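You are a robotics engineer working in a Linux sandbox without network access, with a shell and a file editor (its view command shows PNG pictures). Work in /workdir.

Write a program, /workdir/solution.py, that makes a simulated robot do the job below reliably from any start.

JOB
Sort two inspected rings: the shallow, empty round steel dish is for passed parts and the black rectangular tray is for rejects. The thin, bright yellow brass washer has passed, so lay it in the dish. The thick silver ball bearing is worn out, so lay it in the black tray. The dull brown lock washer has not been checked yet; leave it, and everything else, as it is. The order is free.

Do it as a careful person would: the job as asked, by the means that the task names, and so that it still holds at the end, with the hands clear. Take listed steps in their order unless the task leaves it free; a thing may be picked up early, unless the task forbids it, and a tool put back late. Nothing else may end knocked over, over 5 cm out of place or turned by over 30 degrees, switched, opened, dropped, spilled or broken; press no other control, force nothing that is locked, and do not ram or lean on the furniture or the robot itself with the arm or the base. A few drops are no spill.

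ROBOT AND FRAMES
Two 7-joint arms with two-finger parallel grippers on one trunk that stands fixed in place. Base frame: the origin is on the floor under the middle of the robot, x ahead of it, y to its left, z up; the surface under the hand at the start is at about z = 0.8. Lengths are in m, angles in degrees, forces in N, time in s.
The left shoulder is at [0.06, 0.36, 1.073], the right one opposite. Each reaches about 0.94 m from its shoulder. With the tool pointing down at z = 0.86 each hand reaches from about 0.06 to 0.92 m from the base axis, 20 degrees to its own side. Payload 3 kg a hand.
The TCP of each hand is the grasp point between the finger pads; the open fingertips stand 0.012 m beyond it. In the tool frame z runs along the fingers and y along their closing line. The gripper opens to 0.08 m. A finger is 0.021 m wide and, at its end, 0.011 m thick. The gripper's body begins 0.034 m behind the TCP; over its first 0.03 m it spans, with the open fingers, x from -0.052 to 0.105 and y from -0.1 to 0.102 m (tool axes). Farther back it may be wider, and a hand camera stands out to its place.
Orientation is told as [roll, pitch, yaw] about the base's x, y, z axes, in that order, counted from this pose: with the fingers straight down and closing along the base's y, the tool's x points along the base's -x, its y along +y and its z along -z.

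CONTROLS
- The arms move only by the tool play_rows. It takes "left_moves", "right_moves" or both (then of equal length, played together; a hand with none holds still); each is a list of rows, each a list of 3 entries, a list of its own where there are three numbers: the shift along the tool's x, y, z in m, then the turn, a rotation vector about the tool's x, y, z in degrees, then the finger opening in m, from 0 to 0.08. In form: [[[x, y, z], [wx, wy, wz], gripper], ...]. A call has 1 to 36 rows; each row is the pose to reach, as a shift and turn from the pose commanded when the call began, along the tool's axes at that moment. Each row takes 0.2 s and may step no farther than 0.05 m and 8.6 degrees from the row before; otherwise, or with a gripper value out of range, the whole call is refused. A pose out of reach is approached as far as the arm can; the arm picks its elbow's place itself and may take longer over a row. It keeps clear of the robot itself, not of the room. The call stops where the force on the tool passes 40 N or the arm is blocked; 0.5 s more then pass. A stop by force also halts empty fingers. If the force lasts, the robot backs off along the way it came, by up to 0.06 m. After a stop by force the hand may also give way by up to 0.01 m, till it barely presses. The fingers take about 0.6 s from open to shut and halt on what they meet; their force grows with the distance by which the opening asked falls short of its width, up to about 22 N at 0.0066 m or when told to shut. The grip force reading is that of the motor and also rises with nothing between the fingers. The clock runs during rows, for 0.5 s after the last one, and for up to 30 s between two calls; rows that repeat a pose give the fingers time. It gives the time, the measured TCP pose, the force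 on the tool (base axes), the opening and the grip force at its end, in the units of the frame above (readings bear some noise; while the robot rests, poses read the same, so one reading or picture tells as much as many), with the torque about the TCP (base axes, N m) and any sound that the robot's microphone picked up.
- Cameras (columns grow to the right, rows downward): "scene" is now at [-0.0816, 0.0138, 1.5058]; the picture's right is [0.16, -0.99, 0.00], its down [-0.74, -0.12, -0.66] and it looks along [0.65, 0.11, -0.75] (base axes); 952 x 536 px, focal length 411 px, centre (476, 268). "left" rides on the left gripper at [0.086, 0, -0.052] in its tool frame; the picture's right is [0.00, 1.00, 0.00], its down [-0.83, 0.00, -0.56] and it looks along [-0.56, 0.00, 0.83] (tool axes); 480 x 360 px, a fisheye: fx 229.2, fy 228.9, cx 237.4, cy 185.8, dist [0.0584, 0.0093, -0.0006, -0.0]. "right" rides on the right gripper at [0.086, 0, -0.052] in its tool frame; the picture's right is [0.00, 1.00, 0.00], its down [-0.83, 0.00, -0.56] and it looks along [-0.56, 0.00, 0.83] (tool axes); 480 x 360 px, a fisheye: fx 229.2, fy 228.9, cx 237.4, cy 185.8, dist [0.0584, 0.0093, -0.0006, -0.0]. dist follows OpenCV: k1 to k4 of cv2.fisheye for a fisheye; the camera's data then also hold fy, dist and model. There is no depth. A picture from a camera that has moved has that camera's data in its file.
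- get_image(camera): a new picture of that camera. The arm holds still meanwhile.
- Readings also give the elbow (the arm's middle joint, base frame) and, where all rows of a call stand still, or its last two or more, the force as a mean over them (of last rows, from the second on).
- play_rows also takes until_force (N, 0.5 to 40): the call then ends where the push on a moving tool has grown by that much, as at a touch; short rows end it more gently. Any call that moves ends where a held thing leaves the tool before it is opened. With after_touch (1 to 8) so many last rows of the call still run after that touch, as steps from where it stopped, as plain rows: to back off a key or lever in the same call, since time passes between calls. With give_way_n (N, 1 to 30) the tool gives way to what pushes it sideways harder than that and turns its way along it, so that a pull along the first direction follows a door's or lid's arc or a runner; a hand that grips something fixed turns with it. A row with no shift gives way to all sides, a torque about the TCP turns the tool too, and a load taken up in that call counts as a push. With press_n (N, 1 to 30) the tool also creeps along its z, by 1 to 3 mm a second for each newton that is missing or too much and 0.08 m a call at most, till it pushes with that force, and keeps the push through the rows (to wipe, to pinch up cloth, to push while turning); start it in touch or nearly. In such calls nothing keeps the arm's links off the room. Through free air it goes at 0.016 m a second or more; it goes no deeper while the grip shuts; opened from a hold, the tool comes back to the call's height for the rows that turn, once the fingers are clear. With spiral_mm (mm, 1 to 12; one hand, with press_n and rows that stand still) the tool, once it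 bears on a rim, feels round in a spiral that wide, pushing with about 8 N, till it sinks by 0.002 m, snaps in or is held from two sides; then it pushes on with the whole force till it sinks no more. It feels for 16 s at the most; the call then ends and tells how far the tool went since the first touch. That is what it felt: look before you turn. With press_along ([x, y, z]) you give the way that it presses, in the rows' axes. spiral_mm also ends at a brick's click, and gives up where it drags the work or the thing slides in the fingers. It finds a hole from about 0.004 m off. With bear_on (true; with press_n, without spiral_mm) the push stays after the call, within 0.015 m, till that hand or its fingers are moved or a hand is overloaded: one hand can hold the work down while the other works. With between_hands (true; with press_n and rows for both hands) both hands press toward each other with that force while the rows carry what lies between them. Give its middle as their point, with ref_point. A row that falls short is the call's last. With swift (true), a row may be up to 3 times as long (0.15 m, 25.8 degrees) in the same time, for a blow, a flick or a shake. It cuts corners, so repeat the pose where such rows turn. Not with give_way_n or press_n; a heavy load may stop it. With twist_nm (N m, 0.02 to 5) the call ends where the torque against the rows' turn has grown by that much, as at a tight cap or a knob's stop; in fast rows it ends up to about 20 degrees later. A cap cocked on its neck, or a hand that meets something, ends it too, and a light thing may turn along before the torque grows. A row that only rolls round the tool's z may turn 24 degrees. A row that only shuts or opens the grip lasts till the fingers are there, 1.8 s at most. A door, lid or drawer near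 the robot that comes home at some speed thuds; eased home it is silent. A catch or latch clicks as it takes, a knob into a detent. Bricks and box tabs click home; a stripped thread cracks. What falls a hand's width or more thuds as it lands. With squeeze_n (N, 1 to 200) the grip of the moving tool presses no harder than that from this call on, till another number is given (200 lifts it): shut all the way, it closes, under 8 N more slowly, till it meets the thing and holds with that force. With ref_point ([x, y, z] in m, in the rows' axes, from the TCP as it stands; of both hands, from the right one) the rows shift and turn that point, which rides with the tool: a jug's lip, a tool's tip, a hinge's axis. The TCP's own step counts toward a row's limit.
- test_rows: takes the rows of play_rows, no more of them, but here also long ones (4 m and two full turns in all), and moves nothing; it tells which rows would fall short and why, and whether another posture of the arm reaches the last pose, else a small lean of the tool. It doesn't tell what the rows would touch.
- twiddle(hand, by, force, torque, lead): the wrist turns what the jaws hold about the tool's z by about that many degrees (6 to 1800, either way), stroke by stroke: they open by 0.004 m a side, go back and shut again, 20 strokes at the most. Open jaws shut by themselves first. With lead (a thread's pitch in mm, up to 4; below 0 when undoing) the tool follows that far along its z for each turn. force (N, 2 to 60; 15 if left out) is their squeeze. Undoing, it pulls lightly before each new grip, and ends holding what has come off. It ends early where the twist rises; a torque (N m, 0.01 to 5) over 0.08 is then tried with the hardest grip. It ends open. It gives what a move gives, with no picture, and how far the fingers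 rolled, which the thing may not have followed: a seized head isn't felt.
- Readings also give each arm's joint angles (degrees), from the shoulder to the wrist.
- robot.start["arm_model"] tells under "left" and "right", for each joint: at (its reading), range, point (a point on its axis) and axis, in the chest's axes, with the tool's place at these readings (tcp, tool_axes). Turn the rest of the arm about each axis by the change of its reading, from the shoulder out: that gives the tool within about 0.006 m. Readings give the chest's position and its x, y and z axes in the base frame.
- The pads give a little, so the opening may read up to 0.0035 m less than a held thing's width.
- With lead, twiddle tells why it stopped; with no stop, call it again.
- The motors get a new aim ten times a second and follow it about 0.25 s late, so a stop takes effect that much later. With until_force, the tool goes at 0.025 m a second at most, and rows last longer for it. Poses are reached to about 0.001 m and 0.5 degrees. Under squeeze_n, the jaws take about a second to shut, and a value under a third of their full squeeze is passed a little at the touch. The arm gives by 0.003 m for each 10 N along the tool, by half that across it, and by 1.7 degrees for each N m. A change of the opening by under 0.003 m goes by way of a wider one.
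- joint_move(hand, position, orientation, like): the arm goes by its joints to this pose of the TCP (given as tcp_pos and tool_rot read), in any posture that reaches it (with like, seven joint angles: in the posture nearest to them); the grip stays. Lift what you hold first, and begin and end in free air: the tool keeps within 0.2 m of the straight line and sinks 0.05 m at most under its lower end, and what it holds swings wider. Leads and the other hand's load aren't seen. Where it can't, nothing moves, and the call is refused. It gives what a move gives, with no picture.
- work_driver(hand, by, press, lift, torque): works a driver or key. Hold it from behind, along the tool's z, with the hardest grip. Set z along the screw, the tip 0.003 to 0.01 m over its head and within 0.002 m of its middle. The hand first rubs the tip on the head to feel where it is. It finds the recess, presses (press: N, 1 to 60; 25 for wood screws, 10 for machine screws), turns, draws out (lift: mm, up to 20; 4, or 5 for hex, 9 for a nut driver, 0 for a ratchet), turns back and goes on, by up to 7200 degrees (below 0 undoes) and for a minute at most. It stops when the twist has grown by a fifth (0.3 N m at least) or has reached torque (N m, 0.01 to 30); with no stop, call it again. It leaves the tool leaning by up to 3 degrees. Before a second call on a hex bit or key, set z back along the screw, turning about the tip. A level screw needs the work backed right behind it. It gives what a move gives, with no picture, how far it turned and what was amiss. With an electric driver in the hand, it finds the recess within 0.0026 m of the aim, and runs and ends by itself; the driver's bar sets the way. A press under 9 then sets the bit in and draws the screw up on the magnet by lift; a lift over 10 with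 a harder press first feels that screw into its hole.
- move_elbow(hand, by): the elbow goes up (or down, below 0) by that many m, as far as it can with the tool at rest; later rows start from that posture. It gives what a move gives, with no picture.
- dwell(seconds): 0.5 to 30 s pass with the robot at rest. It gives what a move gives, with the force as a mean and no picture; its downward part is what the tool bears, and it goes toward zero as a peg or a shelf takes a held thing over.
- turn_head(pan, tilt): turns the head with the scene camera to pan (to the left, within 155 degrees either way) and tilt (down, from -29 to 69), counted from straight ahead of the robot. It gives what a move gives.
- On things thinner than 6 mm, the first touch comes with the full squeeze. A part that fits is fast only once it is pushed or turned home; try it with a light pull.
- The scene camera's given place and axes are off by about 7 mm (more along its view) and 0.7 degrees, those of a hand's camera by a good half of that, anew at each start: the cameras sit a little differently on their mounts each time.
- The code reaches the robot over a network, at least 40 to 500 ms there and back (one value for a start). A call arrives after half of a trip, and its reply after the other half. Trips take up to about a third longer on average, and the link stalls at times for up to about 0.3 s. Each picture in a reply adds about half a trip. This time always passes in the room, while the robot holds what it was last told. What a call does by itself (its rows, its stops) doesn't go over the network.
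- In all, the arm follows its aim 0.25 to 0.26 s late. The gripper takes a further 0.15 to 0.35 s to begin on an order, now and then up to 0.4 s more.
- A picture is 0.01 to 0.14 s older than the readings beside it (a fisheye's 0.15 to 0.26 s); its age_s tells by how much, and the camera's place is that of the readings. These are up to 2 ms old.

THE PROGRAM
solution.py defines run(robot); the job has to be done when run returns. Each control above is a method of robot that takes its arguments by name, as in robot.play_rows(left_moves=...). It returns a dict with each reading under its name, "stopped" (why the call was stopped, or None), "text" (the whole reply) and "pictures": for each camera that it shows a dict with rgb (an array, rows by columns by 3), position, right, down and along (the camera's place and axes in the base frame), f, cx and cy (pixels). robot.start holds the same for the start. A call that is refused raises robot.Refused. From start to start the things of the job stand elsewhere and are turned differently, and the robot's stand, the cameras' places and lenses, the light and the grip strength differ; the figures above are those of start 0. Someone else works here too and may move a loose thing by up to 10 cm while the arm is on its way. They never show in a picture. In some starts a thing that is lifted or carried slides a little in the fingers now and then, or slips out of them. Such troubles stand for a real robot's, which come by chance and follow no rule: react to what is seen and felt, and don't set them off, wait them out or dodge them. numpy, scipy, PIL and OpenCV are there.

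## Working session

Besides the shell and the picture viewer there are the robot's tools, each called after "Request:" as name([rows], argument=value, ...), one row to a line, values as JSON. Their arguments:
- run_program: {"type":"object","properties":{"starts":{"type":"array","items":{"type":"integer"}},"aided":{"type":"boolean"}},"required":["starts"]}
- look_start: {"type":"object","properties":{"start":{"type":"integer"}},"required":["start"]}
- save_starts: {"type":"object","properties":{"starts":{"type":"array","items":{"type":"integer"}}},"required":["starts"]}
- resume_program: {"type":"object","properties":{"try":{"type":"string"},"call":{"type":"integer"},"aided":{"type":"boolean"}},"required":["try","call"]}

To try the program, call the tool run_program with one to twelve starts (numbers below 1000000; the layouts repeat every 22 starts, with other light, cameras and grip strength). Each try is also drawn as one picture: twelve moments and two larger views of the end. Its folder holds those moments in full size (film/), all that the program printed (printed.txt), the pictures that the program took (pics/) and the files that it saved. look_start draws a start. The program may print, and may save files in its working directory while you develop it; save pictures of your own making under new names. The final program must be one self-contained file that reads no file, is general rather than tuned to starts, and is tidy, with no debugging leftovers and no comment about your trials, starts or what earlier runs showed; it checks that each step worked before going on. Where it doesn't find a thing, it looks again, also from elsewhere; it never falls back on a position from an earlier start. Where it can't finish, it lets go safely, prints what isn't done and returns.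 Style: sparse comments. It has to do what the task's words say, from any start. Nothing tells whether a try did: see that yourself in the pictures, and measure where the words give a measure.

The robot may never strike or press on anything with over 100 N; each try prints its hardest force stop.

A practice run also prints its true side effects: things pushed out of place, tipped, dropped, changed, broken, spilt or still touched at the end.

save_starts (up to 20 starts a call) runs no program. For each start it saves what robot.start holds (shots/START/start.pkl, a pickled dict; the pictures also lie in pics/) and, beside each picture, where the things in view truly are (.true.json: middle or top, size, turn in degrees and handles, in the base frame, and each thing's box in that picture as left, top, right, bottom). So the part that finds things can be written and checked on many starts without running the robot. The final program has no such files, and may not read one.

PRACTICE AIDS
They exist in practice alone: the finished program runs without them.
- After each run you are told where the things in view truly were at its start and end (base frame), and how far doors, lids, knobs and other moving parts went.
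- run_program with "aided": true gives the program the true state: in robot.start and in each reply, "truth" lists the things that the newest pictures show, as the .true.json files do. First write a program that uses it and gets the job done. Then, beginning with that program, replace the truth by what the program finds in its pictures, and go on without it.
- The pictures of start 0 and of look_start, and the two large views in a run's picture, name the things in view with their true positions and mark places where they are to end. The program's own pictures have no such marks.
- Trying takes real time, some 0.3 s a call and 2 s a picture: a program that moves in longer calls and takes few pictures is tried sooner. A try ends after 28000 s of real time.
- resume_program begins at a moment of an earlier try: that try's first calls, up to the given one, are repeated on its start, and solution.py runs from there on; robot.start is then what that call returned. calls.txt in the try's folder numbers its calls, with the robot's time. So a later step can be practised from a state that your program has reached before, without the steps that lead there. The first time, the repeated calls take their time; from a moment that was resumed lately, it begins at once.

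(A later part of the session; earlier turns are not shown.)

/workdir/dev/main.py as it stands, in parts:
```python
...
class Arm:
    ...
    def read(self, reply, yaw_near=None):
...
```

```bash
cd /workdir && sed -n 820,1250p dev/main.py
```

```text
                    max(same, key=lambda lead: lead[0])[0] += weight
                elif weight > 0:
                    leads.append([weight, place])
        tray = self.vessels[BEARING]
        for lead in leads:
            if ring is BEARING and tray.depth(lead[1]) > 0:
                lead[0] *= 0.1  # from afar, other parts in the tray look like a bearing
        return [place for _, place in sorted(leads, key=lambda lead: -lead[0])]

    def standing(self, ring, views, area, level=TABLE):
        """(place, heading of its axis) where the ring seems to stand on its edge and nothing was seen at first."""
        known = cKDTree(np.vstack([self.scenery, self.obstacles()[:, :2]]))
        x0, x1, y0, y1 = widened(self.workspace, -0.02)
        return [(place, heading) for _, place, heading in ring.find_upright(views, area, level)
                if x0 < place[0] < x1 and y0 < place[1] < y1 and known.query(place)[0] > 0.01
                and sum(distance(place, p) < 0.02 for p in self.pushed) < 2]

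    def standing_leads(self, ring):
        return [place for place, _ in self.standing(ring, self.views[:-1], self.workspace)]

    def sight(self, ring, view, place, half=0.15, sure=None):
        """The ring in a close view, within half of the place, or None."""
        found = [f for f in ring.find(view, around(place, half), self.level(place), 3) if view.pixel(f[1]) < 0.002]
        if not found or found[0][0] < (sure or ring.sure):
            return None
        level = self.level(found[0][1])
        again = ring.find(view, around(found[0][1], 0.012), level, 1) if level != self.level(place) else found
        return Sighting((again or found)[0][1], level, view, view.arm.mount)

    def viewpoint(self, arm, place, unlike=()):
        """Cheapest (cost, pose) to look down on a place, turned well away from the given views."""
        out, options = unit(arm.bearing_to(place)), []
        for (cost, yaw), tilt, back in product(arm.headings(place), (0, 12, 24), (0, 0.04, 0.08, 0.12, -0.06)):
            if all(view.arm is not arm or abs(view.pose[3] - yaw) > 50 for view in unlike):
                options.append((cost + tilt + 600 * abs(back), np.r_[place - out * back, HOVER, yaw, out * tilt]))
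        return self.choose(arm, options, 0.08, limit=0.003)

    def inspect(self, ring, arm, place, tries=3, unlike=()):
        """Looks closely for the ring round a place, from several sides if need be, since glare can hide it."""
        views = self.close_views = list(unlike)
        for _ in range(tries):
            pose = self.viewpoint(arm, place, views)[1]
            if pose is None:
                break
            self.use(arm)
            arm.opening = 0.08
            with self.trying(arm, pose):
                self.travel(arm, pose)
            views.append(self.look(arm))
            sighting = self.sight(ring, views[-1], place)
            if sighting:
                self.places[ring] = sighting.place
                return sighting
        return None

    def examine(self, ring, place, tries):
        """A close sighting of the ring round a place; if it stands on its edge there, it is tipped over first."""
        arm = self.arm_for(ring, place)
        sighting = self.inspect(ring, arm, place, tries)
        for _ in range(2):
            if sighting or len(self.close_views) < 2:
                break
            found = self.standing(ring, self.close_views, around(place, 0.15), self.level(place))
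            if not found:
                break
            place, heading = found[0]
            self.tip_over(ring, arm, place, heading)
            sighting = self.inspect(ring, arm, place)
        return sighting

    def locate(self, ring):
        """A close sighting of the ring: where it was last, else where a survey suggests it."""
        if ring in self.places:
            sighting = self.examine(ring, self.places[ring], 3)
            if sighting:
                return sighting
            del self.places[ring]
            self.survey()
        visited = []
        for turn in range(len(SURVEYS)):
            if turn:
                self.survey()
            for leads in (self.leads, self.standing_leads):
                for place in [p for p in leads(ring) if all(distance(p, v) > 0.05 for v in visited)][:3]:
                    visited.append(place)
                    sighting = self.examine(ring, place, 2)
                    if sighting:
                        return sighting
        return None

    def recheck(self, ring, views):
        """Refits the ring's vessel in close views, and tells whether it has been moved."""
        old = self.vessels[ring]
        here, refined = old.find(views, around(old.middle, 0.012), old)
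        there, moved = old.find(views, around(old.middle, 0.13), old)
        if there > max(1.5 * here, 0.6 * old.sure):
            self.vessels[ring] = moved
            return True
        if here > old.sure:
            self.vessels[ring] = refined
        return False

    # ---- planning

    def grasp(self, ring, arm, place, small=(), clutter=()):
        """Cheapest (cost, pose) to pinch the ring; it leans or grips off centre only for reach or room."""
        level, options = self.level(place), []
        tilts = (0, 5, -5, 10, -10, 15, -15) if ring is WASHER else (0, 8, -8, 16, -16, 24, -24)
        for (cost, yaw), tilt in product(arm.headings(place), tilts):
            if tilt:
                # A leaning finger touches down with one corner, so the ring has to be near that corner.
                from_corner = np.clip(0.25 * ring.thickness / np.sin(np.radians(abs(tilt))), 0.003, PAD)
                pinches = [(abs(tilt) * (8 if ring is WASHER else 3), np.sign(tilt) * (PAD - from_corner))]
            else:
                pinches = [(1e6 * x * x, x) for x in (0, 0.003, -0.003, 0.006, -0.006, 0.008, -0.008)]
            options += [(cost + extra, touching(place, level, yaw, tilt * unit(yaw), x)) for extra, x in pinches]
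        return self.choose(arm, options, 2 * ring.radius + 0.016, small, clutter)

    def release(self, ring, arm, spots, level, yaw_now, clutter=()):
        """Cheapest (cost, pose) to lay the ring on one of the (cost, place) spots."""
        options = []
        spots = sorted(spots, key=lambda spot: spot[0] + 500 * max(distance(spot[1], arm.shoulder) - 0.78, 0))[:24]
        for extra, spot in spots:
            out = unit(arm.bearing_to(spot))
            tilts = (0, 5, 10, 15, 20, 25, 30, 35) if distance(spot, arm.shoulder) > 0.78 else (0,)
            options += [(extra + cost + 0.08 * abs(yaw - yaw_now) + tilt, touching(spot, level, yaw, tilt * out))
                        for (cost, yaw), tilt in product(arm.headings(spot), tilts)]
        return self.choose(arm, options, 2 * ring.radius + 0.01, clutter=clutter, limit=0.005)

    def delivery(self, ring, arm, yaw_now, clutter=()):
        return self.release(ring, arm, self.vessels[ring].spots(arm), FLOOR, yaw_now, clutter)

    def handover(self, ring, arm):
        """A pose that lays the ring on free bench where the other arm can take it on."""
        places = grid((0.45, 0.62, -0.2, 0.2), 0.02).reshape(-1, 2)
        taken = np.vstack([self.obstacles()[:, :2], *(p for r, p in self.places.items() if r is not ring)])
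        clutter = find_clutter(self.views[:-1], (0.4, 0.68, -0.26, 0.26), TABLE)
        lack = np.clip(0.12 - room_at(places, taken), 0, None) + np.clip(0.05 - room_at(places, clutter), 0, None)
        costs = 800 * lack + 100 * np.abs(places[:, 1])
        spots = [(cost, place) for cost, place in zip(costs, places) if self.level(place) == TABLE]
        return self.release(ring, arm, spots, TABLE, arm.pose[3], clutter)[1]

    def arm_for(self, ring, place):
        """The arm that takes the ring from this place to its vessel most easily, else one that reaches or sees it."""
        def cost(arm):
            staying = 15 * (arm is not self.active)
            if self.vessels[ring].depth(place) > 0:
                return self.viewpoint(arm, place)[0] + 3 * staying
            taking, pose = self.grasp(ring, arm, place)
            if pose is None:
                return 2000 + self.viewpoint(arm, place)[0]
            return taking + min(self.delivery(ring, arm, pose[3])[0], 300) + staying
        return min(self.arms, key=cost)

    # ---- handling

    def neighbours(self, ring, place, views):
        """The other rings near a place as obstacles, and whatever else lies there as clutter."""
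        small = []
        for other, view in product({WASHER, BEARING, LOCK_WASHER} - {ring}, views):
            for score, spot in other.find(view, around(place, 0.07), self.level(place), 2):
                if score > other.sure and distance(spot, place) > 0.8 * (ring.radius + other.radius):
                    small.append(walls(spot + circle(other.radius, 20)[0], self.level(place) + other.thickness, 0.006))
        clutter = find_clutter(views, around(place, 0.06), self.level(place))
        return small, clutter[distance(clutter, place) > ring.radius + ring.thickness + 0.004]

    def take(self, ring, first, doubted):
        """Pinches the sighted ring and lifts it."""
        arm = first.view.arm
        second = self.inspect(ring, arm, first.place, 2, [first.view])
        if second and distance(second.place, first.place) > 0.018:
            raise Setback(f"the {ring.name} has been moved")
        sightings = [s for s in (first, second) if s]
        views = [s.view for s in sightings]
        place = arm.calibrate(sightings, ring)
        self.scenery = self.scenery[distance(self.scenery, place) > 0.03]
        for owner, vessel in self.vessels.items():
            if vessel.depth(place) > -0.13:
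                self.recheck(owner, views)
        pose = self.grasp(ring, arm, place, *self.neighbours(ring, place, views))[1]
        if pose is None:
            raise Setback(f"there is no room to grip the {ring.name}")

        arm.opening = 2 * ring.radius + 0.016
        with self.trying(arm, pose):
            self.travel(arm, at_height(pose, CARRY))
            if self.lower(arm, max(CLOSE, pose[2] + 0.028), 0.004, 6):
                raise Setback("something is in the hand's way")
        view = self.look(arm)
        last = self.sight(ring, view, place, 0.012, 0.7 * ring.sure)
        if last:
            pose[:2] += arm.calibrate(sightings + [last], ring) - place
        elif not any(distance(place, p) < 0.006 for p in doubted):
            # A rim may hide it from this close, so a place that is confirmed once more from above is trusted.
            doubted.append(place)
            elsewhere = self.sight(ring, view, place)
            self.places[ring] = elsewhere.place if elsewhere else place
            raise Setback(f"the {ring.name} is no longer seen under the hand")
        with self.trying(arm, pose):
            self.pinch(ring, arm, pose)
        arm.held, arm.taken_at = ring, pose
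        self.rise(arm, CARRY)

    def pinch(self, ring, arm, pose):
        """Feels for the surface beside the ring and closes the fingers there."""
        self.move({arm: at_height(pose, arm.pose[2])})
        if self.lower(arm, pose[2] + 0.014, 0.003, 5):
            raise Setback("something is in the hand's way")
        self.move({arm: at_height(pose, pose[2] + 0.012)})
        # After failures at this place, allow for a ring that lies on top of another part.
        perch = 0.011 if sum(distance(p, pose) < 0.02 for _, p in self.failed) > 1 else 0.005
        if not self.touch_down(arm, pose[2]) or arm.pose[2] > pose[2] + perch:
            raise Setback("the fingertips did not come down beside the ring")
        # Gently first, since fingers that snap shut can flip a thin ring.
        for squeeze in (6, 200):
            self.set_fingers(arm, 0, squeeze_n=squeeze)
            if not -0.005 < arm.width - 2 * ring.radius < 0.0008:
                self.set_fingers(arm, min(max(arm.width, 2 * ring.radius) + 0.012, 0.08))
                raise Setback(f"the fingers did not close on the {ring.name}")

    def tip_over(self, ring, arm, place, heading):
        """Nudges the top of a standing ring along its axis with the shut fingers, so that it falls flat."""
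        self.pushed.append(place)
        out, obstacles, options = unit(arm.bearing_to(place)), self.obstacles(), []
        run_up, stroke = PAD + ring.thickness / 2 + 0.012, ring.thickness / 2 + 0.03
        for (cost, yaw), way, tilt in product(arm.headings(place), unit([heading, heading + 180]), (0, 12, 24)):
            if abs((yaw - heading + 45) % 90 - 45) < 8:
                pose = touching(place - way * run_up, self.level(place) + 1.5 * ring.radius, yaw, tilt * out)
                cost += 500 * max(0.06 - room_at([place + way * 0.03], obstacles[:, :2])[0], 0)
                if arm.intrusion(pose + np.r_[way * stroke, 0, 0, 0, 0], 0, obstacles) < 0.003:
                    options.append((cost + tilt - 8 * way[0], pose))
        pose = self.choose(arm, options, 0, limit=0.003)[1]
        if pose is None:
            return
        print(f"Tipping over what looks like the {ring.name} on its edge.")
        way = max(unit([heading, heading + 180]), key=lambda way: way @ (place - pose[:2]))
        arm.opening = 0
        with self.trying(arm, pose):
            self.travel(arm, at_height(pose, CARRY))
            if not self.lower(arm, pose[2], 0.003, 4):
                steps = np.linspace(0, stroke, 16)[1:]
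                self.play({arm: [pose + np.r_[way * step, 0, 0, 0, 0] for step in steps]}, until_force=4)
        self.rise(arm, HOVER)

    def lay(self, arm, pose):
        """Lowers the held ring till it touches, and lets go."""
        ring = arm.held
        self.travel(arm, at_height(pose, CARRY))
        touched = self.lower(arm, pose[2] + 0.012, 0.003, 5) or self.touch_down(arm, pose[2])
        if not touched or arm.pose[2] > pose[2] + ring.radius + 0.002:
            raise Setback(f"the {ring.name} did not come to rest where it should")
        self.let_go(arm)

    def let_go(self, arm):
        # Fingertips that press on a light vessel would drag it along as they open.
        self.move({arm: at_height(arm.pose, arm.pose[2] + 0.0015)})
        ring, arm.held = arm.held, None
        self.places[ring] = arm.pose[:2]
        self.set_fingers(arm, 2 * ring.radius + 0.01)
        self.rise(arm, HOVER)

    def deliver(self, ring, arm):
        """Carries the held ring over its vessel, looks at that once more, and lays the ring in."""
        clutter = ()
        pose = self.delivery(ring, arm, arm.pose[3])[1]
        if pose is None:
            pose = self.handover(ring, arm)
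        else:
            for _ in range(3):
                with self.trying(arm, pose):
                    self.travel(arm, at_height(pose, CARRY))
                view = self.look(arm)
                moved = self.recheck(ring, [view])
                if ring is BEARING:
                    below = find_clutter([view], around(pose, 0.12), FLOOR + 0.004)
                    clutter = np.vstack([self.vessels[ring].clutter(), below])
                pose = self.delivery(ring, arm, arm.pose[3], clutter)[1]
                if pose is None or not moved:
                    break
        if pose is None:
            raise Setback(f"there is no room to lay down the {ring.name}")
        with self.trying(arm, pose):
            self.lay(arm, pose)

    def depth_in_vessel(self, ring, sighting):
        if self.vessels[ring].depth(sighting.place) > -0.13:
            self.recheck(ring, [sighting.view])
        return self.vessels[ring].depth(sighting.place)

    def sort(self, ring):
        """Works on one ring until it is seen lying in its vessel."""
        doubted, at_wall = [], 0
        for _ in range(ATTEMPTS):
            try:
                if not (self.active and self.active.held):
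                    sighting = self.locate(ring)
                    if sighting is None:
                        return False
                    depth = self.depth_in_vessel(ring, sighting)
                    at_wall += depth > ring.radius / 2
                    if depth > self.vessels[ring].well_inside or at_wall > 2 and depth > ring.radius / 2:
                        return True
                    if self.arm_for(ring, sighting.place) is not self.active:
                        continue
                    self.take(ring, sighting, doubted)
                self.deliver(ring, self.active)
            except Setback as setback:
                print(f"Trying again: {setback}.")
        if self.active and self.active.held:
            self.put_back(self.active)
        return False

    def put_back(self, arm):
        """Lays the held ring where it was taken, or else on whatever is under the hand."""
        with suppress(Setback):
            self.lay(arm, arm.taken_at)
        if arm.held:
            with suppress(Setback):
                self.lower(arm, TABLE, 0.002, 3)
        if arm.held:
            self.let_go(arm)

    def still_home(self, ring):
        place = self.places[ring]
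        scores = [f[0] for view in self.views[:-1] for f in ring.find(view, around(place, 0.012), FLOOR, 1)]
        return self.vessels[ring].depth(place) > 0 and max(scores, default=0) > ring.sure

    def work(self, left):
        """Sorts both rings, and keeps the list of those that are left up to date."""
        for _ in SURVEYS:
            self.survey()
            if all(self.vessels.values()):
                break
        else:
            raise Setback("the dish or the tray was not found")
        for _ in range(2):
            left[:] = [ring for ring in left if not self.sort(ring)]
        self.survey()
        for ring in (WASHER, BEARING):
            if ring not in left and not self.still_home(ring):
                left.append(ring)
                if self.sort(ring):
                    left.remove(ring)


def run(robot):
    job, left = Job(robot), [WASHER, BEARING]
    try:
        job.work(left)
    except Setback as setback:
        print(f"Stopped: {setback}.")
    try:
        job.use(None)
    except Setback as setback:
        print(f"Could not park the arm: {setback}.")
    for ring in left:
        print(f"Not done: the {ring.name} is not in the {(Dish if ring is WASHER else Tray).name}.")
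    if not left:
        print("Done: the brass washer lies in the steel dish and the ball bearing in the black tray.")
```

```bash
cd /workdir && cat dev/spy.py dev/stage_up.py; cat dev/endview.py; ls runs | tail -20
```

```text
# ======================= dev only
import builtins, pickle, time, traceback
_f = open('out.txt', 'w')
def log(*a): builtins.print(*a, file=_f, flush=True)
def print(*a): log('##', *a); builtins.print(*a)
np.set_printoptions(precision=4, suppress=True, linewidth=200)
class Spy:
    def __init__(s, r):
        s.r = r; s.start = r.start; s.Refused = r.Refused; s.known = {}; s.last = r.start; s.log = []; s.note(r.start); s.n = 0
    def note(s, L):
        for t in L.get('truth', []):
            c = t.get('centre', t.get('top')); n = t['name'] + ('_top' if 'top' in t else '')
            if any(k in n for k in ('bolt', 'race', 'chip')): continue
            if n in s.known:
                o = s.known[n].get('centre', s.known[n].get('top'))
                if np.linalg.norm(np.array(o) - c) > .003: log('      TRUE', n, o, '->', c, 'tilt', t.get('tilt'))
            s.known[n] = t
    def __getattr__(s, name):
        def call(**kw):
            L = getattr(s.r, name)(**kw); s.n += 1
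            if 'clock' in L: s.last = L
            if name == "move_elbow": log("  %d ELBOW" % s.n, kw, L[kw["hand"] + "_joint angles"])
            if name == 'play_rows':
                for h in ('left', 'right'):
                    if h + '_moves' in kw:
                        log('  %d t%.1f' % (s.n, L['clock']), h, len(kw[h + '_moves']), 'uf' if 'until_force' in kw else '', L[h + '_tcp_pos'], L[h + '_tool_rot'], 'w', L[h + '_width'], L[h + "_force"], (L["stopped"] or "")[:95])
                if 'sound' in L: log('  SOUND', L['sound'])
            s.note(L)
            if name == 'get_image':
                c = kw['camera']; p = dict(L['pictures'][c]); p['png'] = cv2.imencode('.png', p.pop('rgb'))[1].tobytes()
                log('  %d pic' % s.n, c, len(s.log))
                s.log.append(dict(tag=traceback.extract_stack()[-3].name, cam=c, pic=p, known=dict(s.known), truth=L.get('truth'), read={k: v for k, v in s.last.items() if k.startswith(('left_', 'right_', 'clock'))}))
            return L
        return call
def _trace(cls, name, show):
    f = getattr(cls, name)
    def g(*a, **k):
        t = time.process_time(); r = f(*a, **k); log('   >', name, show(a, r), '%.1fs' % (time.process_time() - t)); return r
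    setattr(cls, name, g)
def _true(ring):
    t = SPY.known.get('brass washer' if ring is WASHER else 'worn ball bearing'); return np.array(t['centre'][:2]) if t else np.full(2, np.nan)
_trace(Job, 'sight', lambda a, r: (a[1].name, r and r.place, r and np.round(1e3 * (r.place - _true(a[1])), 1)))
_trace(Arm, 'calibrate', lambda a, r: (len(a[1]), 'CALERR', np.round(1e3 * (r - _true(a[2])), 1), np.round(1e3 * a[0].mount, 1)))
_trace(Job, 'grasp', lambda a, r: (a[2].name, round(r[0]), r[1]) if r[1] is not None else (a[2].name, None))
_trace(Job, 'release', lambda a, r: (a[2].name, round(r[0]), r[1]) if r[1] is not None else (a[2].name, None))
_trace(Job, 'recheck', lambda a, r: (a[0].vessels[a[1]].name, a[0].vessels[a[1]].middle, r))
_trace(Job, 'leads', lambda a, r: r[:3])
_trace(Job, 'still_home', lambda a, r: r)
_trace(Job, 'neighbours', lambda a, r: ([x[:, :2].mean(0) for x in r[0]], len(r[1])))
_trace(Job, 'survey', lambda a, r: [v and v.middle for v in a[0].vessels.values()])
_run = run
def run(robot):
    global SPY
    SPY = Spy(robot)
    try: _run(SPY)
    finally: pickle.dump(SPY.log, open('log.pkl', 'wb'))

# ======================= staging of standing rings (dev only)
_trace(Job, 'standing', lambda a, r: r[:3])
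for _R in (WASHER, BEARING):
    def _wrap(R, f):
        def g(*a):
            r = f(*a); log('   > upright', R.name, [(round(float(q[0]), 2), q[1], int(q[2])) for q in r[:4]]); return r
        R.find_upright = g
    _wrap(_R, _R.find_upright)
def _t(ring): return SPY.known['brass washer' if ring is WASHER else 'worn ball bearing']
def stand_bearing(job, rng):
    s = job.locate(BEARING); arm = s.view.arm
    for attempt in range(4):
        try:
            job.rise(arm, HOVER); job.look(arm)
            c = np.array(_t(BEARING)['centre']); log('STAGE bearing', c, _t(BEARING).get('tilt'))
            if c[2] > 0.812: return
            job.scenery = job.scenery[distance(job.scenery, c) > 0.03]
            best = []
            for cost, yaw in arm.headings(c):
                p1 = touching(c[:2], TABLE, yaw, -46 * unit(yaw), -0.008)
                for k in range(6):
                    spot = c[:2] + rng.uniform(-0.07, 0.07, 2); spot[0] = max(spot[0], c[0])
                    if min(v.depth(spot) for v in job.vessels.values()) > -0.05 or max(v.depth(spot) for v in job.vessels.values()) > -0.06: continue
                    p2 = touching(spot, TABLE + 0.008, yaw, 29 * unit(yaw))
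                    HB = HAND_BOXES.copy()
                    i1 = arm.intrusion(at_height(p1, p1[2] + 0.016), 0.048, job.obstacles()); i2 = arm.intrusion(at_height(p2, p2[2] + 0.012), 0.04, job.obstacles())
                    best.append((cost * 0.3 + 1e4 * (i1 + i2) + rng.uniform(0, 6), p1, p2, yaw))
            cost, p1, p2, yaw = min(best, key=lambda b: b[0]); log('STAGE cost', cost)
            arm.opening = 0.05
            job.travel(arm, at_height(p1, HOVER)); job.move({arm: at_height(p1, p1[2] + 0.015)}, 0.015)
            job.lower(arm, p1[2] - 0.008, 0.0008, 3); job.set_fingers(arm, 0); arm.held = BEARING
            job.rise(arm, HOVER); job.move({arm: at_height(p2, HOVER)}); job.move({arm: at_height(p2, p2[2] + 0.02)}, 0.015)
            job.lower(arm, p2[2] - 0.012, 0.0008, 3)
            log('STAGE touched', _t(BEARING)['centre'], _t(BEARING).get('tilt'))
            p = arm.pose.copy()
            job.play({arm: [p] * 8}, squeeze_n=3)
            for k in range(4):
                job.play({arm: [p + np.r_[unit(yaw) * 0.004 * (k + f) * SIGN, -0.0015 - 0.0005 * k, 0, 0, 0] for f in np.linspace(0, 1, 4)]})
                if 80 < _t(BEARING).get('tilt', 0) < 105: break
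            log('STAGE dragged', _t(BEARING)['centre'], _t(BEARING).get('tilt'))
            arm.held = None; arm.opening = 0.07; job.play({arm: [arm.pose] * 4}, squeeze_n=200)
            job.places[BEARING] = arm.pose[:2] + rng.uniform(-0.07, 0.07, 2)
            job.rise(arm, HOVER); job.move({arm: np.r_[arm.pose[:4], 0, 0]})
        except Setback as e: log('STAGE setback', e); arm.held = None
SIGN = -1
def stand_washer(job, rng):
    s = job.locate(WASHER); arm = s.view.arm
    for attempt in range(30):
        try:
            if attempt % 6 == 0: job.rise(arm, CARRY); job.look(arm)
            c = np.array(_t(WASHER)['centre'])
            job.scenery = job.scenery[distance(job.scenery, c) > 0.03]
            if c[2] > 0.806:
                job.robot.dwell(seconds=1); c = np.array(_t(WASHER)['centre'])
                if c[2] > 0.806: break
            pose = touching(c[:2], TABLE, arm.pose[3], np.zeros(2)); pose[4:] = unit(arm.pose[3] + 90) * rng.uniform(-3, 3); arm.opening = 0.04
            if arm.pose[2] > pose[2] + 0.01: job.move({arm: at_height(pose, arm.pose[2])})
            job.move({arm: at_height(pose, pose[2] + 0.005)}, 0.015)
            job.move({arm: at_height(pose, pose[2] + rng.uniform(0.0014, 0.002))}, 0.015)
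            job.set_fingers(arm, 0); log('SW', pose[4:], arm.pose[2], arm.width, _t(WASHER).get('tilt')); job.set_fingers(arm, 0.04)
        except Setback as e: log('STAGE setback', e)
    log('STAGE washer', attempt, _t(WASHER)['centre'], _t(WASHER).get('tilt'))
    job.places[WASHER] = c[:2]; job.rise(arm, HOVER)
_sort = Job.sort; _staged = set()
def _sort2(job, ring):
    if ring not in _staged:
        _staged.add(ring); rng = np.random.default_rng(int(1e4 * abs(job.robot.start['left_tcp_pos'][0])))
        (stand_washer if ring is WASHER else stand_bearing)(job, rng)
        if rng.random() < 0.4: log('STAGE forget'); job.places[ring] = job.places[ring] * [1, 0] + [0, 0.3 if job.places[ring][1] < 0 else -0.25]
        log('STAGE over')
    return _sort(job, ring)
Job.sort = _sort2
import sys, glob, json, cv2, numpy as np
sys.path.insert(0,'/workdir/dev')
import main as M
def load(p):
    c=json.load(open(p[:-4]+'.json')); c['rgb']=cv2.imread(p)[...,::-1]; return c
def crop(d, xy, half=0.1):
    ps=sorted(p for p in glob.glob(d+'/pics/*.png') if 'scene' not in p)
    out=[]
    for p in ps[-6:]:
        try: v=M.View(load(p))
        except Exception as e: print(p,e); continue
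        g=M.grid(M.around(xy,half),0.0005)
        im,_=v.sample(g,0.805)
        im=np.clip(im,0,255).astype(np.uint8)[::-1,::-1,::-1].copy()
        cv2.putText(im,d[-3:]+' '+p.split('/')[-1],(5,20),0,0.6,(0,0,255),2)
        out.append(im)
    return out
if __name__=='__main__':
    rows=[]
    for a in sys.argv[1:]:
        d,x,y=a.split(',')
        rows.append(np.hstack(crop(d,(float(x),float(y)))[-4:]))
    cv2.imwrite('/tmp/end.png',np.vstack(rows))
014_start229
014_start230
014_start231
015_start1009
015_start223
015_start227
016_start227
017_start227
018_start224
018_start229
019_start221
019_start229
019_start230
020_start221
020_start229
021_start214
021_start218
021_start222
021_start224
021_start225
```

```bash
cd /workdir && sed -e 's/(stand_washer if ring is WASHER else stand_bearing)(job, rng)/ring is WASHER or stand_bearing(job, rng)/' -e 's/if rng.random() < 0.4: log/if ring is BEARING and rng.random() < 0.4: log/' dev/stage_up.py > dev/stage_up_b.py && cat dev/main.py dev/spy.py dev/stage_up_b.py > solution.py && python -c "import ast;ast.parse(open('solution.py').read())" && echo ok
```

```text
ok
```

Request:
run_program(starts=[218,214,220,227], aided=true)

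```text
start 218: the program ran to its end; ended at 314 s after 121 calls; force stops 0; side effects: none; picture: runs/022_start218/film.png
truly, at the start (base frame, m): brass washer middle [0.5, -0.28, 0.801], turned -148.0 degrees; soak dish top [0.81, -0.106, 0.804], turned -163.0 degrees; worn ball bearing middle [0.415, -0.041, 0.804], turned 169.0 degrees; drain tray top [0.582, 0.201, 0.804], turned -88.0 degrees; front sprocket middle [0.629, 0.159, 0.807], turned -86.0 degrees; long flange bolt middle [0.553, 0.138, 0.808], turned -8.0 degrees; drain tray middle [0.582, 0.201, 0.825], turned -88.0 degrees; rusty nut middle [0.713, 0.156, 0.81], turned -86.0 degrees; long flange bolt middle [0.634, 0.213, 0.808], turned 42.0 degrees; lock washer middle [0.65, 0.0, 0.801], turned -90.0 degrees; long flange bolt middle [0.472, 0.146, 0.808], turned 7.0 degrees; long flange bolt middle [0.532, 0.268, 0.808], turned -64.0 degrees; cardboard scrap middle [0.618, -0.385, 0.802]; worn ball bearing inner race middle [0.415, -0.041, 0.804], turned to 0.0 degrees (shut 0.0, open 360.0); left carton flap middle [0.858, -0.387, 1.017], turned to -0.0 degrees (shut 0.0, open 190.0); right carton flap middle [0.82, -0.536, 1.017], turned to -0.0 degrees (shut 0.0, open 190.0)
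truly, at the end (base frame, m): brass washer middle [0.81, -0.107, 0.805], turned 167.0 degrees; soak dish top [0.81, -0.106, 0.804], turned -163.0 degrees; worn ball bearing middle [0.549, 0.186, 0.808], turned -149.0 degrees; drain tray top [0.582, 0.201, 0.804], turned -88.0 degrees; shop rag middle [0.408, 0.558, 0.801]; bronze bush middle [0.44, 0.8, 0.837], slid to 0.0 (shut 0.0, open 0.012); sprocket hub middle [0.44, 0.8, 0.82], turned -90.0 degrees
truly, parts that move: worn ball bearing inner race turns from 0 (shut) to 360 (open) degrees: 0 at the start, 0 to 0 on the way, 0 at the end; left carton flap turns from 0 (shut) to 190 (open) degrees: -0 at the start, -0 to -0 on the way, -0 at the end; right carton flap turns from 0 (shut) to 190 (open) degrees: -0 at the start, -0 to -0 on the way, -0 at the end; bronze bush slides from 0 (shut) to 12 (open) mm: 0 at the start, 0 to 0 on the way, 0 at the end
Tipping over what looks like the ball bearing on its edge.
Done: the brass washer lies in the steel dish and the ball bearing in the black tray.

start 214: the program ran to its end; ended at 385 s after 133 calls; force stops 0; side effects: none; picture: runs/022_start214/film.png
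truly, at the start (base frame, m): brass washer middle [0.455, -0.056, 0.801], turned 92.0 degrees; soak dish top [0.856, -0.126, 0.804], turned -4.0 degrees; worn ball bearing middle [0.501, -0.06, 0.804], turned 144.0 degrees; drain tray top [0.74, 0.217, 0.804], turned -90.0 degrees; long flange bolt middle [0.628, 0.166, 0.808], turned 6.0 degrees; drain tray middle [0.74, 0.217, 0.825], turned -90.0 degrees; long flange bolt middle [0.691, 0.286, 0.808], turned -66.0 degrees; long flange bolt middle [0.709, 0.156, 0.808], turned -9.0 degrees; front sprocket middle [0.785, 0.174, 0.807], turned -88.0 degrees; long flange bolt middle [0.793, 0.228, 0.808], turned 41.0 degrees; worn ball bearing inner race middle [0.501, -0.06, 0.804], turned to 0.0 degrees (shut 0.0, open 360.0); rusty nut middle [0.869, 0.168, 0.81], turned -88.0 degrees; lock washer middle [0.75, 0.0, 0.801], turned -90.0 degrees; foil seal middle [0.822, 0.409, 0.801]; hose clip piece middle [0.878, 0.422, 0.801], turned -100.0 degrees; cardboard scrap middle [0.718, -0.385, 0.802]
truly, at the end (base frame, m): brass washer middle [0.856, -0.126, 0.805], turned 105.0 degrees; soak dish top [0.856, -0.126, 0.804], turned -4.0 degrees; worn ball bearing middle [0.752, 0.274, 0.808], turned 105.0 degrees; drain tray top [0.74, 0.217, 0.804], turned -90.0 degrees; shop rag middle [0.508, 0.558, 0.801]; bronze bush middle [0.54, 0.8, 0.837], slid to 0.0 (shut 0.0, open 0.012); sprocket hub middle [0.54, 0.8, 0.82], turned -90.0 degrees
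truly, parts that move: worn ball bearing inner race turns from 0 (shut) to 360 (open) degrees: 0 at the start, 0 to 0 on the way, -0 at the end; left carton flap turns from 0 (shut) to 190 (open) degrees: -0 at the start, -0 to -0 on the way, -0 at the end; bronze bush slides from 0 (shut) to 12 (open) mm: 0 at the start, 0 to 0 on the way, 0 at the end; right carton flap turns from 0 (shut) to 190 (open) degrees: -0 at the start, -0 to -0 on the way, -0 at the end
Tipping over what looks like the ball bearing on its edge.
Done: the brass washer lies in the steel dish and the ball bearing in the black tray.

start 220: the program ran to its end; ended at 867 s after 291 calls; force stops 0; side effects: none; picture: runs/022_start220/film.png
truly, at the start (base frame, m): brass washer middle [0.251, -0.158, 0.801], turned 70.0 degrees; soak dish top [0.537, -0.14, 0.804], turned 168.0 degrees; worn ball bearing middle [0.728, 0.052, 0.804], turned -20.0 degrees; drain tray top [0.59, 0.267, 0.804], turned -90.0 degrees; front sprocket middle [0.635, 0.224, 0.807], turned -88.0 degrees; drain tray middle [0.59, 0.267, 0.825], turned -90.0 degrees; long flange bolt middle [0.559, 0.206, 0.808], turned -9.0 degrees; long flange bolt middle [0.643, 0.278, 0.808], turned 41.0 degrees; clean steel dish middle [0.537, -0.14, 0.818], turned 168.0 degrees; rusty nut middle [0.719, 0.218, 0.81], turned -88.0 degrees; long flange bolt middle [0.478, 0.216, 0.808], turned 6.0 degrees; long flange bolt middle [0.541, 0.336, 0.808], turned -66.0 degrees; lock washer middle [0.6, 0.05, 0.801], turned -90.0 degrees; cardboard scrap middle [0.568, -0.335, 0.802]; worn ball bearing inner race middle [0.728, 0.052, 0.804], turned to 0.0 degrees (shut 0.0, open 360.0); left carton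 flap middle [0.808, -0.337, 1.017], turned to -0.0 degrees (shut 0.0, open 190.0)
truly, at the end (base frame, m): brass washer middle [0.565, -0.153, 0.805], turned 56.0 degrees; soak dish top [0.56, -0.162, 0.804], turned 171.0 degrees; worn ball bearing middle [0.677, -0.743, 0.804], turned 163.0 degrees; drain tray top [0.59, 0.267, 0.804], turned -90.0 degrees; shop rag middle [0.358, 0.608, 0.801]; bronze bush middle [0.39, 0.85, 0.837], slid to 0.0 (shut 0.0, open 0.012); sprocket hub middle [0.39, 0.85, 0.82], turned -90.0 degrees
truly, parts that move: worn ball bearing inner race turns from 0 (shut) to 360 (open) degrees: 0 at the start, 0 to 0 on the way, 0 at the end; left carton flap turns from 0 (shut) to 190 (open) degrees: -0 at the start, -0 to -0 on the way, -0 at the end; bronze bush slides from 0 (shut) to 12 (open) mm: 0 at the start, 0 to 0 on the way, 0 at the end; right carton flap turns from 0 (shut) to 190 (open) degrees: -0 at the start, -0 to -0 on the way, -0 at the end; bearing box lid turns from 0 (shut) to 150 (open) degrees: -0 at the start, -0 to -0 on the way, -0 at the end
Trying again: there is no room to grip the brass washer.
Tipping over what looks like the ball bearing on its edge.
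Tipping over what looks like the ball bearing on its edge.
Tipping over what looks like the ball bearing on its edge.
Not done: the ball bearing is not in the black tray.

start 227: the program ran to its end; ended at 257 s after 93 calls; force stops 1, the hardest at 44 N; side effects: none; picture: runs/022_start227/film.png
truly, at the start (base frame, m): brass washer middle [0.38, -0.025, 0.801], turned 21.0 degrees; soak dish top [0.761, -0.15, 0.804], turned 139.0 degrees; worn ball bearing middle [0.734, 0.005, 0.804], turned 114.0 degrees; drain tray top [0.64, 0.217, 0.804], turned -90.0 degrees; drain tray middle [0.64, 0.217, 0.825], turned -90.0 degrees; long flange bolt middle [0.591, 0.286, 0.808], turned -66.0 degrees; long flange bolt middle [0.693, 0.228, 0.808], turned 41.0 degrees; long flange bolt middle [0.609, 0.156, 0.808], turned -9.0 degrees; long flange bolt middle [0.528, 0.166, 0.808], turned 6.0 degrees; front sprocket middle [0.685, 0.174, 0.807], turned -88.0 degrees; left carton flap middle [0.858, -0.387, 1.017], turned to -0.0 degrees (shut 0.0, open 190.0); rusty nut middle [0.769, 0.168, 0.81], turned -88.0 degrees; foil seal middle [0.722, 0.41, 0.801]; cardboard scrap middle [0.618, -0.385, 0.802]; right carton flap middle [0.82, -0.536, 1.017], turned to -0.0 degrees (shut 0.0, open 190.0); hose clip piece middle [0.778, 0.422, 0.801], turned -100.0 degrees
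truly, at the end (base frame, m): brass washer middle [0.76, -0.148, 0.805], turned -161.0 degrees; soak dish top [0.761, -0.15, 0.804], turned 139.0 degrees; worn ball bearing middle [0.593, 0.21, 0.808], turned 72.0 degrees; drain tray top [0.639, 0.225, 0.804], turned -89.0 degrees; shop rag middle [0.408, 0.558, 0.801]; bronze bush middle [0.44, 0.8, 0.837], slid to 0.0 (shut 0.0, open 0.012); sprocket hub middle [0.44, 0.8, 0.82], turned -90.0 degrees
truly, parts that move: left carton flap turns from 0 (shut) to 190 (open) degrees: -0 at the start, -0 to -0 on the way, -0 at the end; right carton flap turns from 0 (shut) to 190 (open) degrees: -0 at the start, -0 to -0 on the way, -0 at the end; worn ball bearing inner race turns from 0 (shut) to 360 (open) degrees: 0 at the start, 0 to 0 on the way, 0 at the end; bronze bush slides from 0 (shut) to 12 (open) mm: 0 at the start, 0 to 0 on the way, 0 at the end
Trying again: the brass washer slipped out of the fingers.
Done: the brass washer lies in the steel dish and the ball bearing in the black tray.
```

```bash
cd /workdir && grep -n -E "STAGE|TRUE|##|upright|standing|force|limit" runs/022_start220/out.txt | cut -c1-230 | head -80
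```

```text
15:STAGE over
31:## Trying again: there is no room to grip the brass washer.
53:  26 t67.6 right 36 uf [0.2485, -0.1599, 0.8142] [0.0, 15.0, 46.6] w 0.0348 [-0.6, -0.2, -0.3] stopped in row 32 (right hand): the force on the tool changed by as much as was asked; the comm
57:      TRUE brass washer [0.252, -0.157, 0.801] -> [0.252, -0.157, 0.877] tilt 0
60:      TRUE brass washer [0.252, -0.157, 0.877] -> [0.539, -0.133, 0.878] tilt 15
65:      TRUE brass washer [0.539, -0.133, 0.878] -> [0.545, -0.133, 0.878] tilt 15
67:      TRUE brass washer [0.545, -0.133, 0.878] -> [0.545, -0.132, 0.816] tilt 15
68:  34 t94.0 right 36 uf [0.5381, -0.1373, 0.816] [-0.1, -0.1, 39.6] w 0.0174 [-0.4, -0.2, 1.0] stopped in row 32 (right hand): the force on the tool changed by as much as was asked; the comm
69:      TRUE brass washer [0.545, -0.132, 0.816] -> [0.544, -0.132, 0.805] tilt 0
86:STAGE bearing [0.728 0.052 0.804] 0
87:STAGE cost inf
90:  45 t127.1 right 29 uf [0.7293, 0.0483, 0.816] [0.1, 46.2, -58.2] w 0.0496 [0.1, -0.5, 0.0] stopped in row 22 (right hand): the force on the tool changed by as much as was asked; the comm
93:      TRUE worn ball bearing [0.727, 0.052, 0.805] -> [0.728, 0.052, 0.908] tilt 0
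95:      TRUE worn ball bearing [0.728, 0.052, 0.908] -> [0.747, 0.061, 0.91] tilt 44
98:      TRUE worn ball bearing [0.748, 0.061, 0.909] -> [0.728, 0.052, 0.907] tilt 0
99:STAGE setback the arm fell short of a pose
101:STAGE bearing [0.728 0.052 0.907] 0
102:STAGE forget
103:STAGE over
107:      TRUE worn ball bearing [0.728, 0.052, 0.907] -> [0.32, -0.58, 1.072] tilt 45
109:      TRUE worn ball bearing [0.32, -0.58, 1.072] -> [0.304, -0.603, 1.081] tilt 46
122:   > upright ball bearing [(0.25, array([ 0.7928, -0.326 ]), 45), (0.21, array([ 0.7248, -0.4   ]), 0), (0.18, array([ 0.7768, -0.258 ]), 60)]
123:   > standing [] 1.4s
131:      TRUE worn ball bearing [0.304, -0.603, 1.081] -> [0.677, -0.743, 0.804] tilt 180
162:   > upright ball bearing [(0.31, array([ 0.7016, -0.2836]), 150)]
163:   > standing [] 1.4s
178:   > upright ball bearing [(0.29, array([ 0.771, -0.311]), 45), (0.19, array([ 0.593, -0.095]), 45), (0.16, array([ 0.691, -0.349]), 165)]
179:   > standing [(array([ 0.771, -0.311]), np.int64(45))] 0.8s
180:   > upright ball bearing [(0.4, array([ 0.563, -0.206]), 105), (0.39, array([0.565, 0.206]), 75), (0.33, array([0.649, 0.288]), 135), (0.32, array([ 0.583, -0.5  ]), 75)]
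181:   > standing [(array([ 0.543, -0.132]), np.int64(45)), (array([0.501, 0.046]), np.int64(15))] 4.7s
194:   > upright ball bearing [(0.43, array([ 0.477, -0.102]), 150), (0.16, array([ 0.527, -0.074]), 90), (0.15, array([ 0.545, -0.066]), 75)]
195:   > standing [] 0.8s
206:   > upright ball bearing []
207:   > standing [] 1.0s
240:   > upright ball bearing [(0.28, array([ 0.6026, -0.1916]), 150), (0.17, array([ 0.7166, -0.2496]), 30)]
241:   > standing [(array([ 0.6026, -0.1916]), np.int64(150))] 1.3s
242:## Tipping over what looks like the ball bearing on its edge.
247:      TRUE brass washer [0.544, -0.132, 0.805] -> [0.565, -0.153, 0.805] tilt 0
248:      TRUE soak dish_top [0.537, -0.14, 0.804] -> [0.56, -0.162, 0.804] tilt None
249:      TRUE clean steel dish [0.537, -0.14, 0.818] -> [0.56, -0.162, 0.818] tilt 0
262:   > upright ball bearing []
263:   > standing [] 1.1s
275:   > upright ball bearing [(0.27, array([ 0.6314, -0.173 ]), 0), (0.2, array([ 0.5974, -0.101 ]), 60), (0.15, array([ 0.5734, -0.149 ]), 75)]
276:   > standing [(array([ 0.5734, -0.149 ]), np.int64(75))] 0.9s
277:## Tipping over what looks like the ball bearing on its edge.
293:   > upright ball bearing [(0.19, array([ 0.4894, -0.161 ]), 0), (0.19, array([ 0.5274, -0.225 ]), 60), (0.16, array([ 0.4894, -0.201 ]), 30), (0.15, array([ 0.5754, -0.233 ]), 105)]
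294:   > standing [] 1.0s
306:   > upright ball bearing [(0.19, array([0.716 , 0.1534]), 90), (0.15, array([0.712 , 0.2174]), 0)]
307:   > standing [] 0.8s
308:   > upright ball bearing [(0.34, array([0.241, 0.29 ]), 0), (0.33, array([ 0.241, -0.17 ]), 0), (0.32, array([ 0.239, -0.268]), 0), (0.32, array([0.243, 0.246]), 0)]
309:   > standing [] 4.4s
336:   > upright ball bearing []
337:   > standing [] 1.5s
344:   > upright ball bearing [(0.3, array([0.733 , 0.1426]), 90), (0.28, array([0.647 , 0.2786]), 135), (0.27, array([0.551 , 0.3266]), 15), (0.25, array([0.617 , 0.1586]), 90)]
345:   > standing [] 0.9s
348:   > upright ball bearing [(0.4, array([0.235, 0.198]), 0), (0.38, array([0.481, 0.22 ]), 105), (0.38, array([0.479, 0.148]), 90), (0.37, array([0.499, 0.152]), 90)]
349:   > standing [] 4.1s
368:   > upright ball bearing []
369:   > standing [] 1.8s
376:   > upright ball bearing [(0.29, array([0.731 , 0.1526]), 90), (0.28, array([0.551 , 0.3226]), 15), (0.27, array([0.649 , 0.2766]), 135), (0.25, array([0.605 , 0.1566]), 90)]
377:   > standing [] 0.9s
378:   > upright ball bearing [(0.4, array([0.235, 0.198]), 0), (0.38, array([0.481, 0.22 ]), 105), (0.38, array([0.479, 0.148]), 90), (0.37, array([0.499, 0.152]), 90)]
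379:   > standing [] 3.6s
411:   > upright ball bearing [(0.2, array([0.6264, 0.3876]), 105), (0.15, array([0.4604, 0.5816]), 0), (0.15, array([0.4584, 0.6116]), 0)]
412:   > standing [] 0.8s
421:   > upright ball bearing [(0.23, array([ 0.9824, -0.0954]), 75)]
422:   > standing [] 1.9s
438:   > upright ball bearing [(0.31, array([ 0.6888, -0.291 ]), 165)]
439:   > standing [] 1.9s
440:   > upright ball bearing [(0.38, array([0.559, 0.206]), 75), (0.35, array([0.649, 0.29 ]), 135), (0.34, array([ 0.505, -0.118]), 150), (0.32, array([ 0.577, -0.23 ]), 105)]
441:   > standing [(array([0.505, 0.048]), np.int64(15))] 6.5s
453:   > upright ball bearing [(0.19, array([ 0.561, -0.076]), 60), (0.15, array([ 0.613, -0.1  ]), 60), (0.15, array([0.495, 0.196]), 150)]
454:   > standing [(array([0.495, 0.196]), np.int64(150))] 1.1s
455:## Tipping over what looks like the ball bearing on its edge.
469:   > upright ball bearing [(0.2, array([0.637, 0.278]), 135), (0.19, array([0.567, 0.152]), 90), (0.19, array([0.519, 0.154]), 90), (0.18, array([0.435, 0.16 ]), 45)]
470:   > standing [] 1.1s
502:   > upright ball bearing [(0.18, array([0.7164, 0.153 ]), 90), (0.15, array([0.7204, 0.219 ]), 75)]
503:   > standing [] 1.2s
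514:   > upright ball bearing []
515:   > standing [] 1.2s
```

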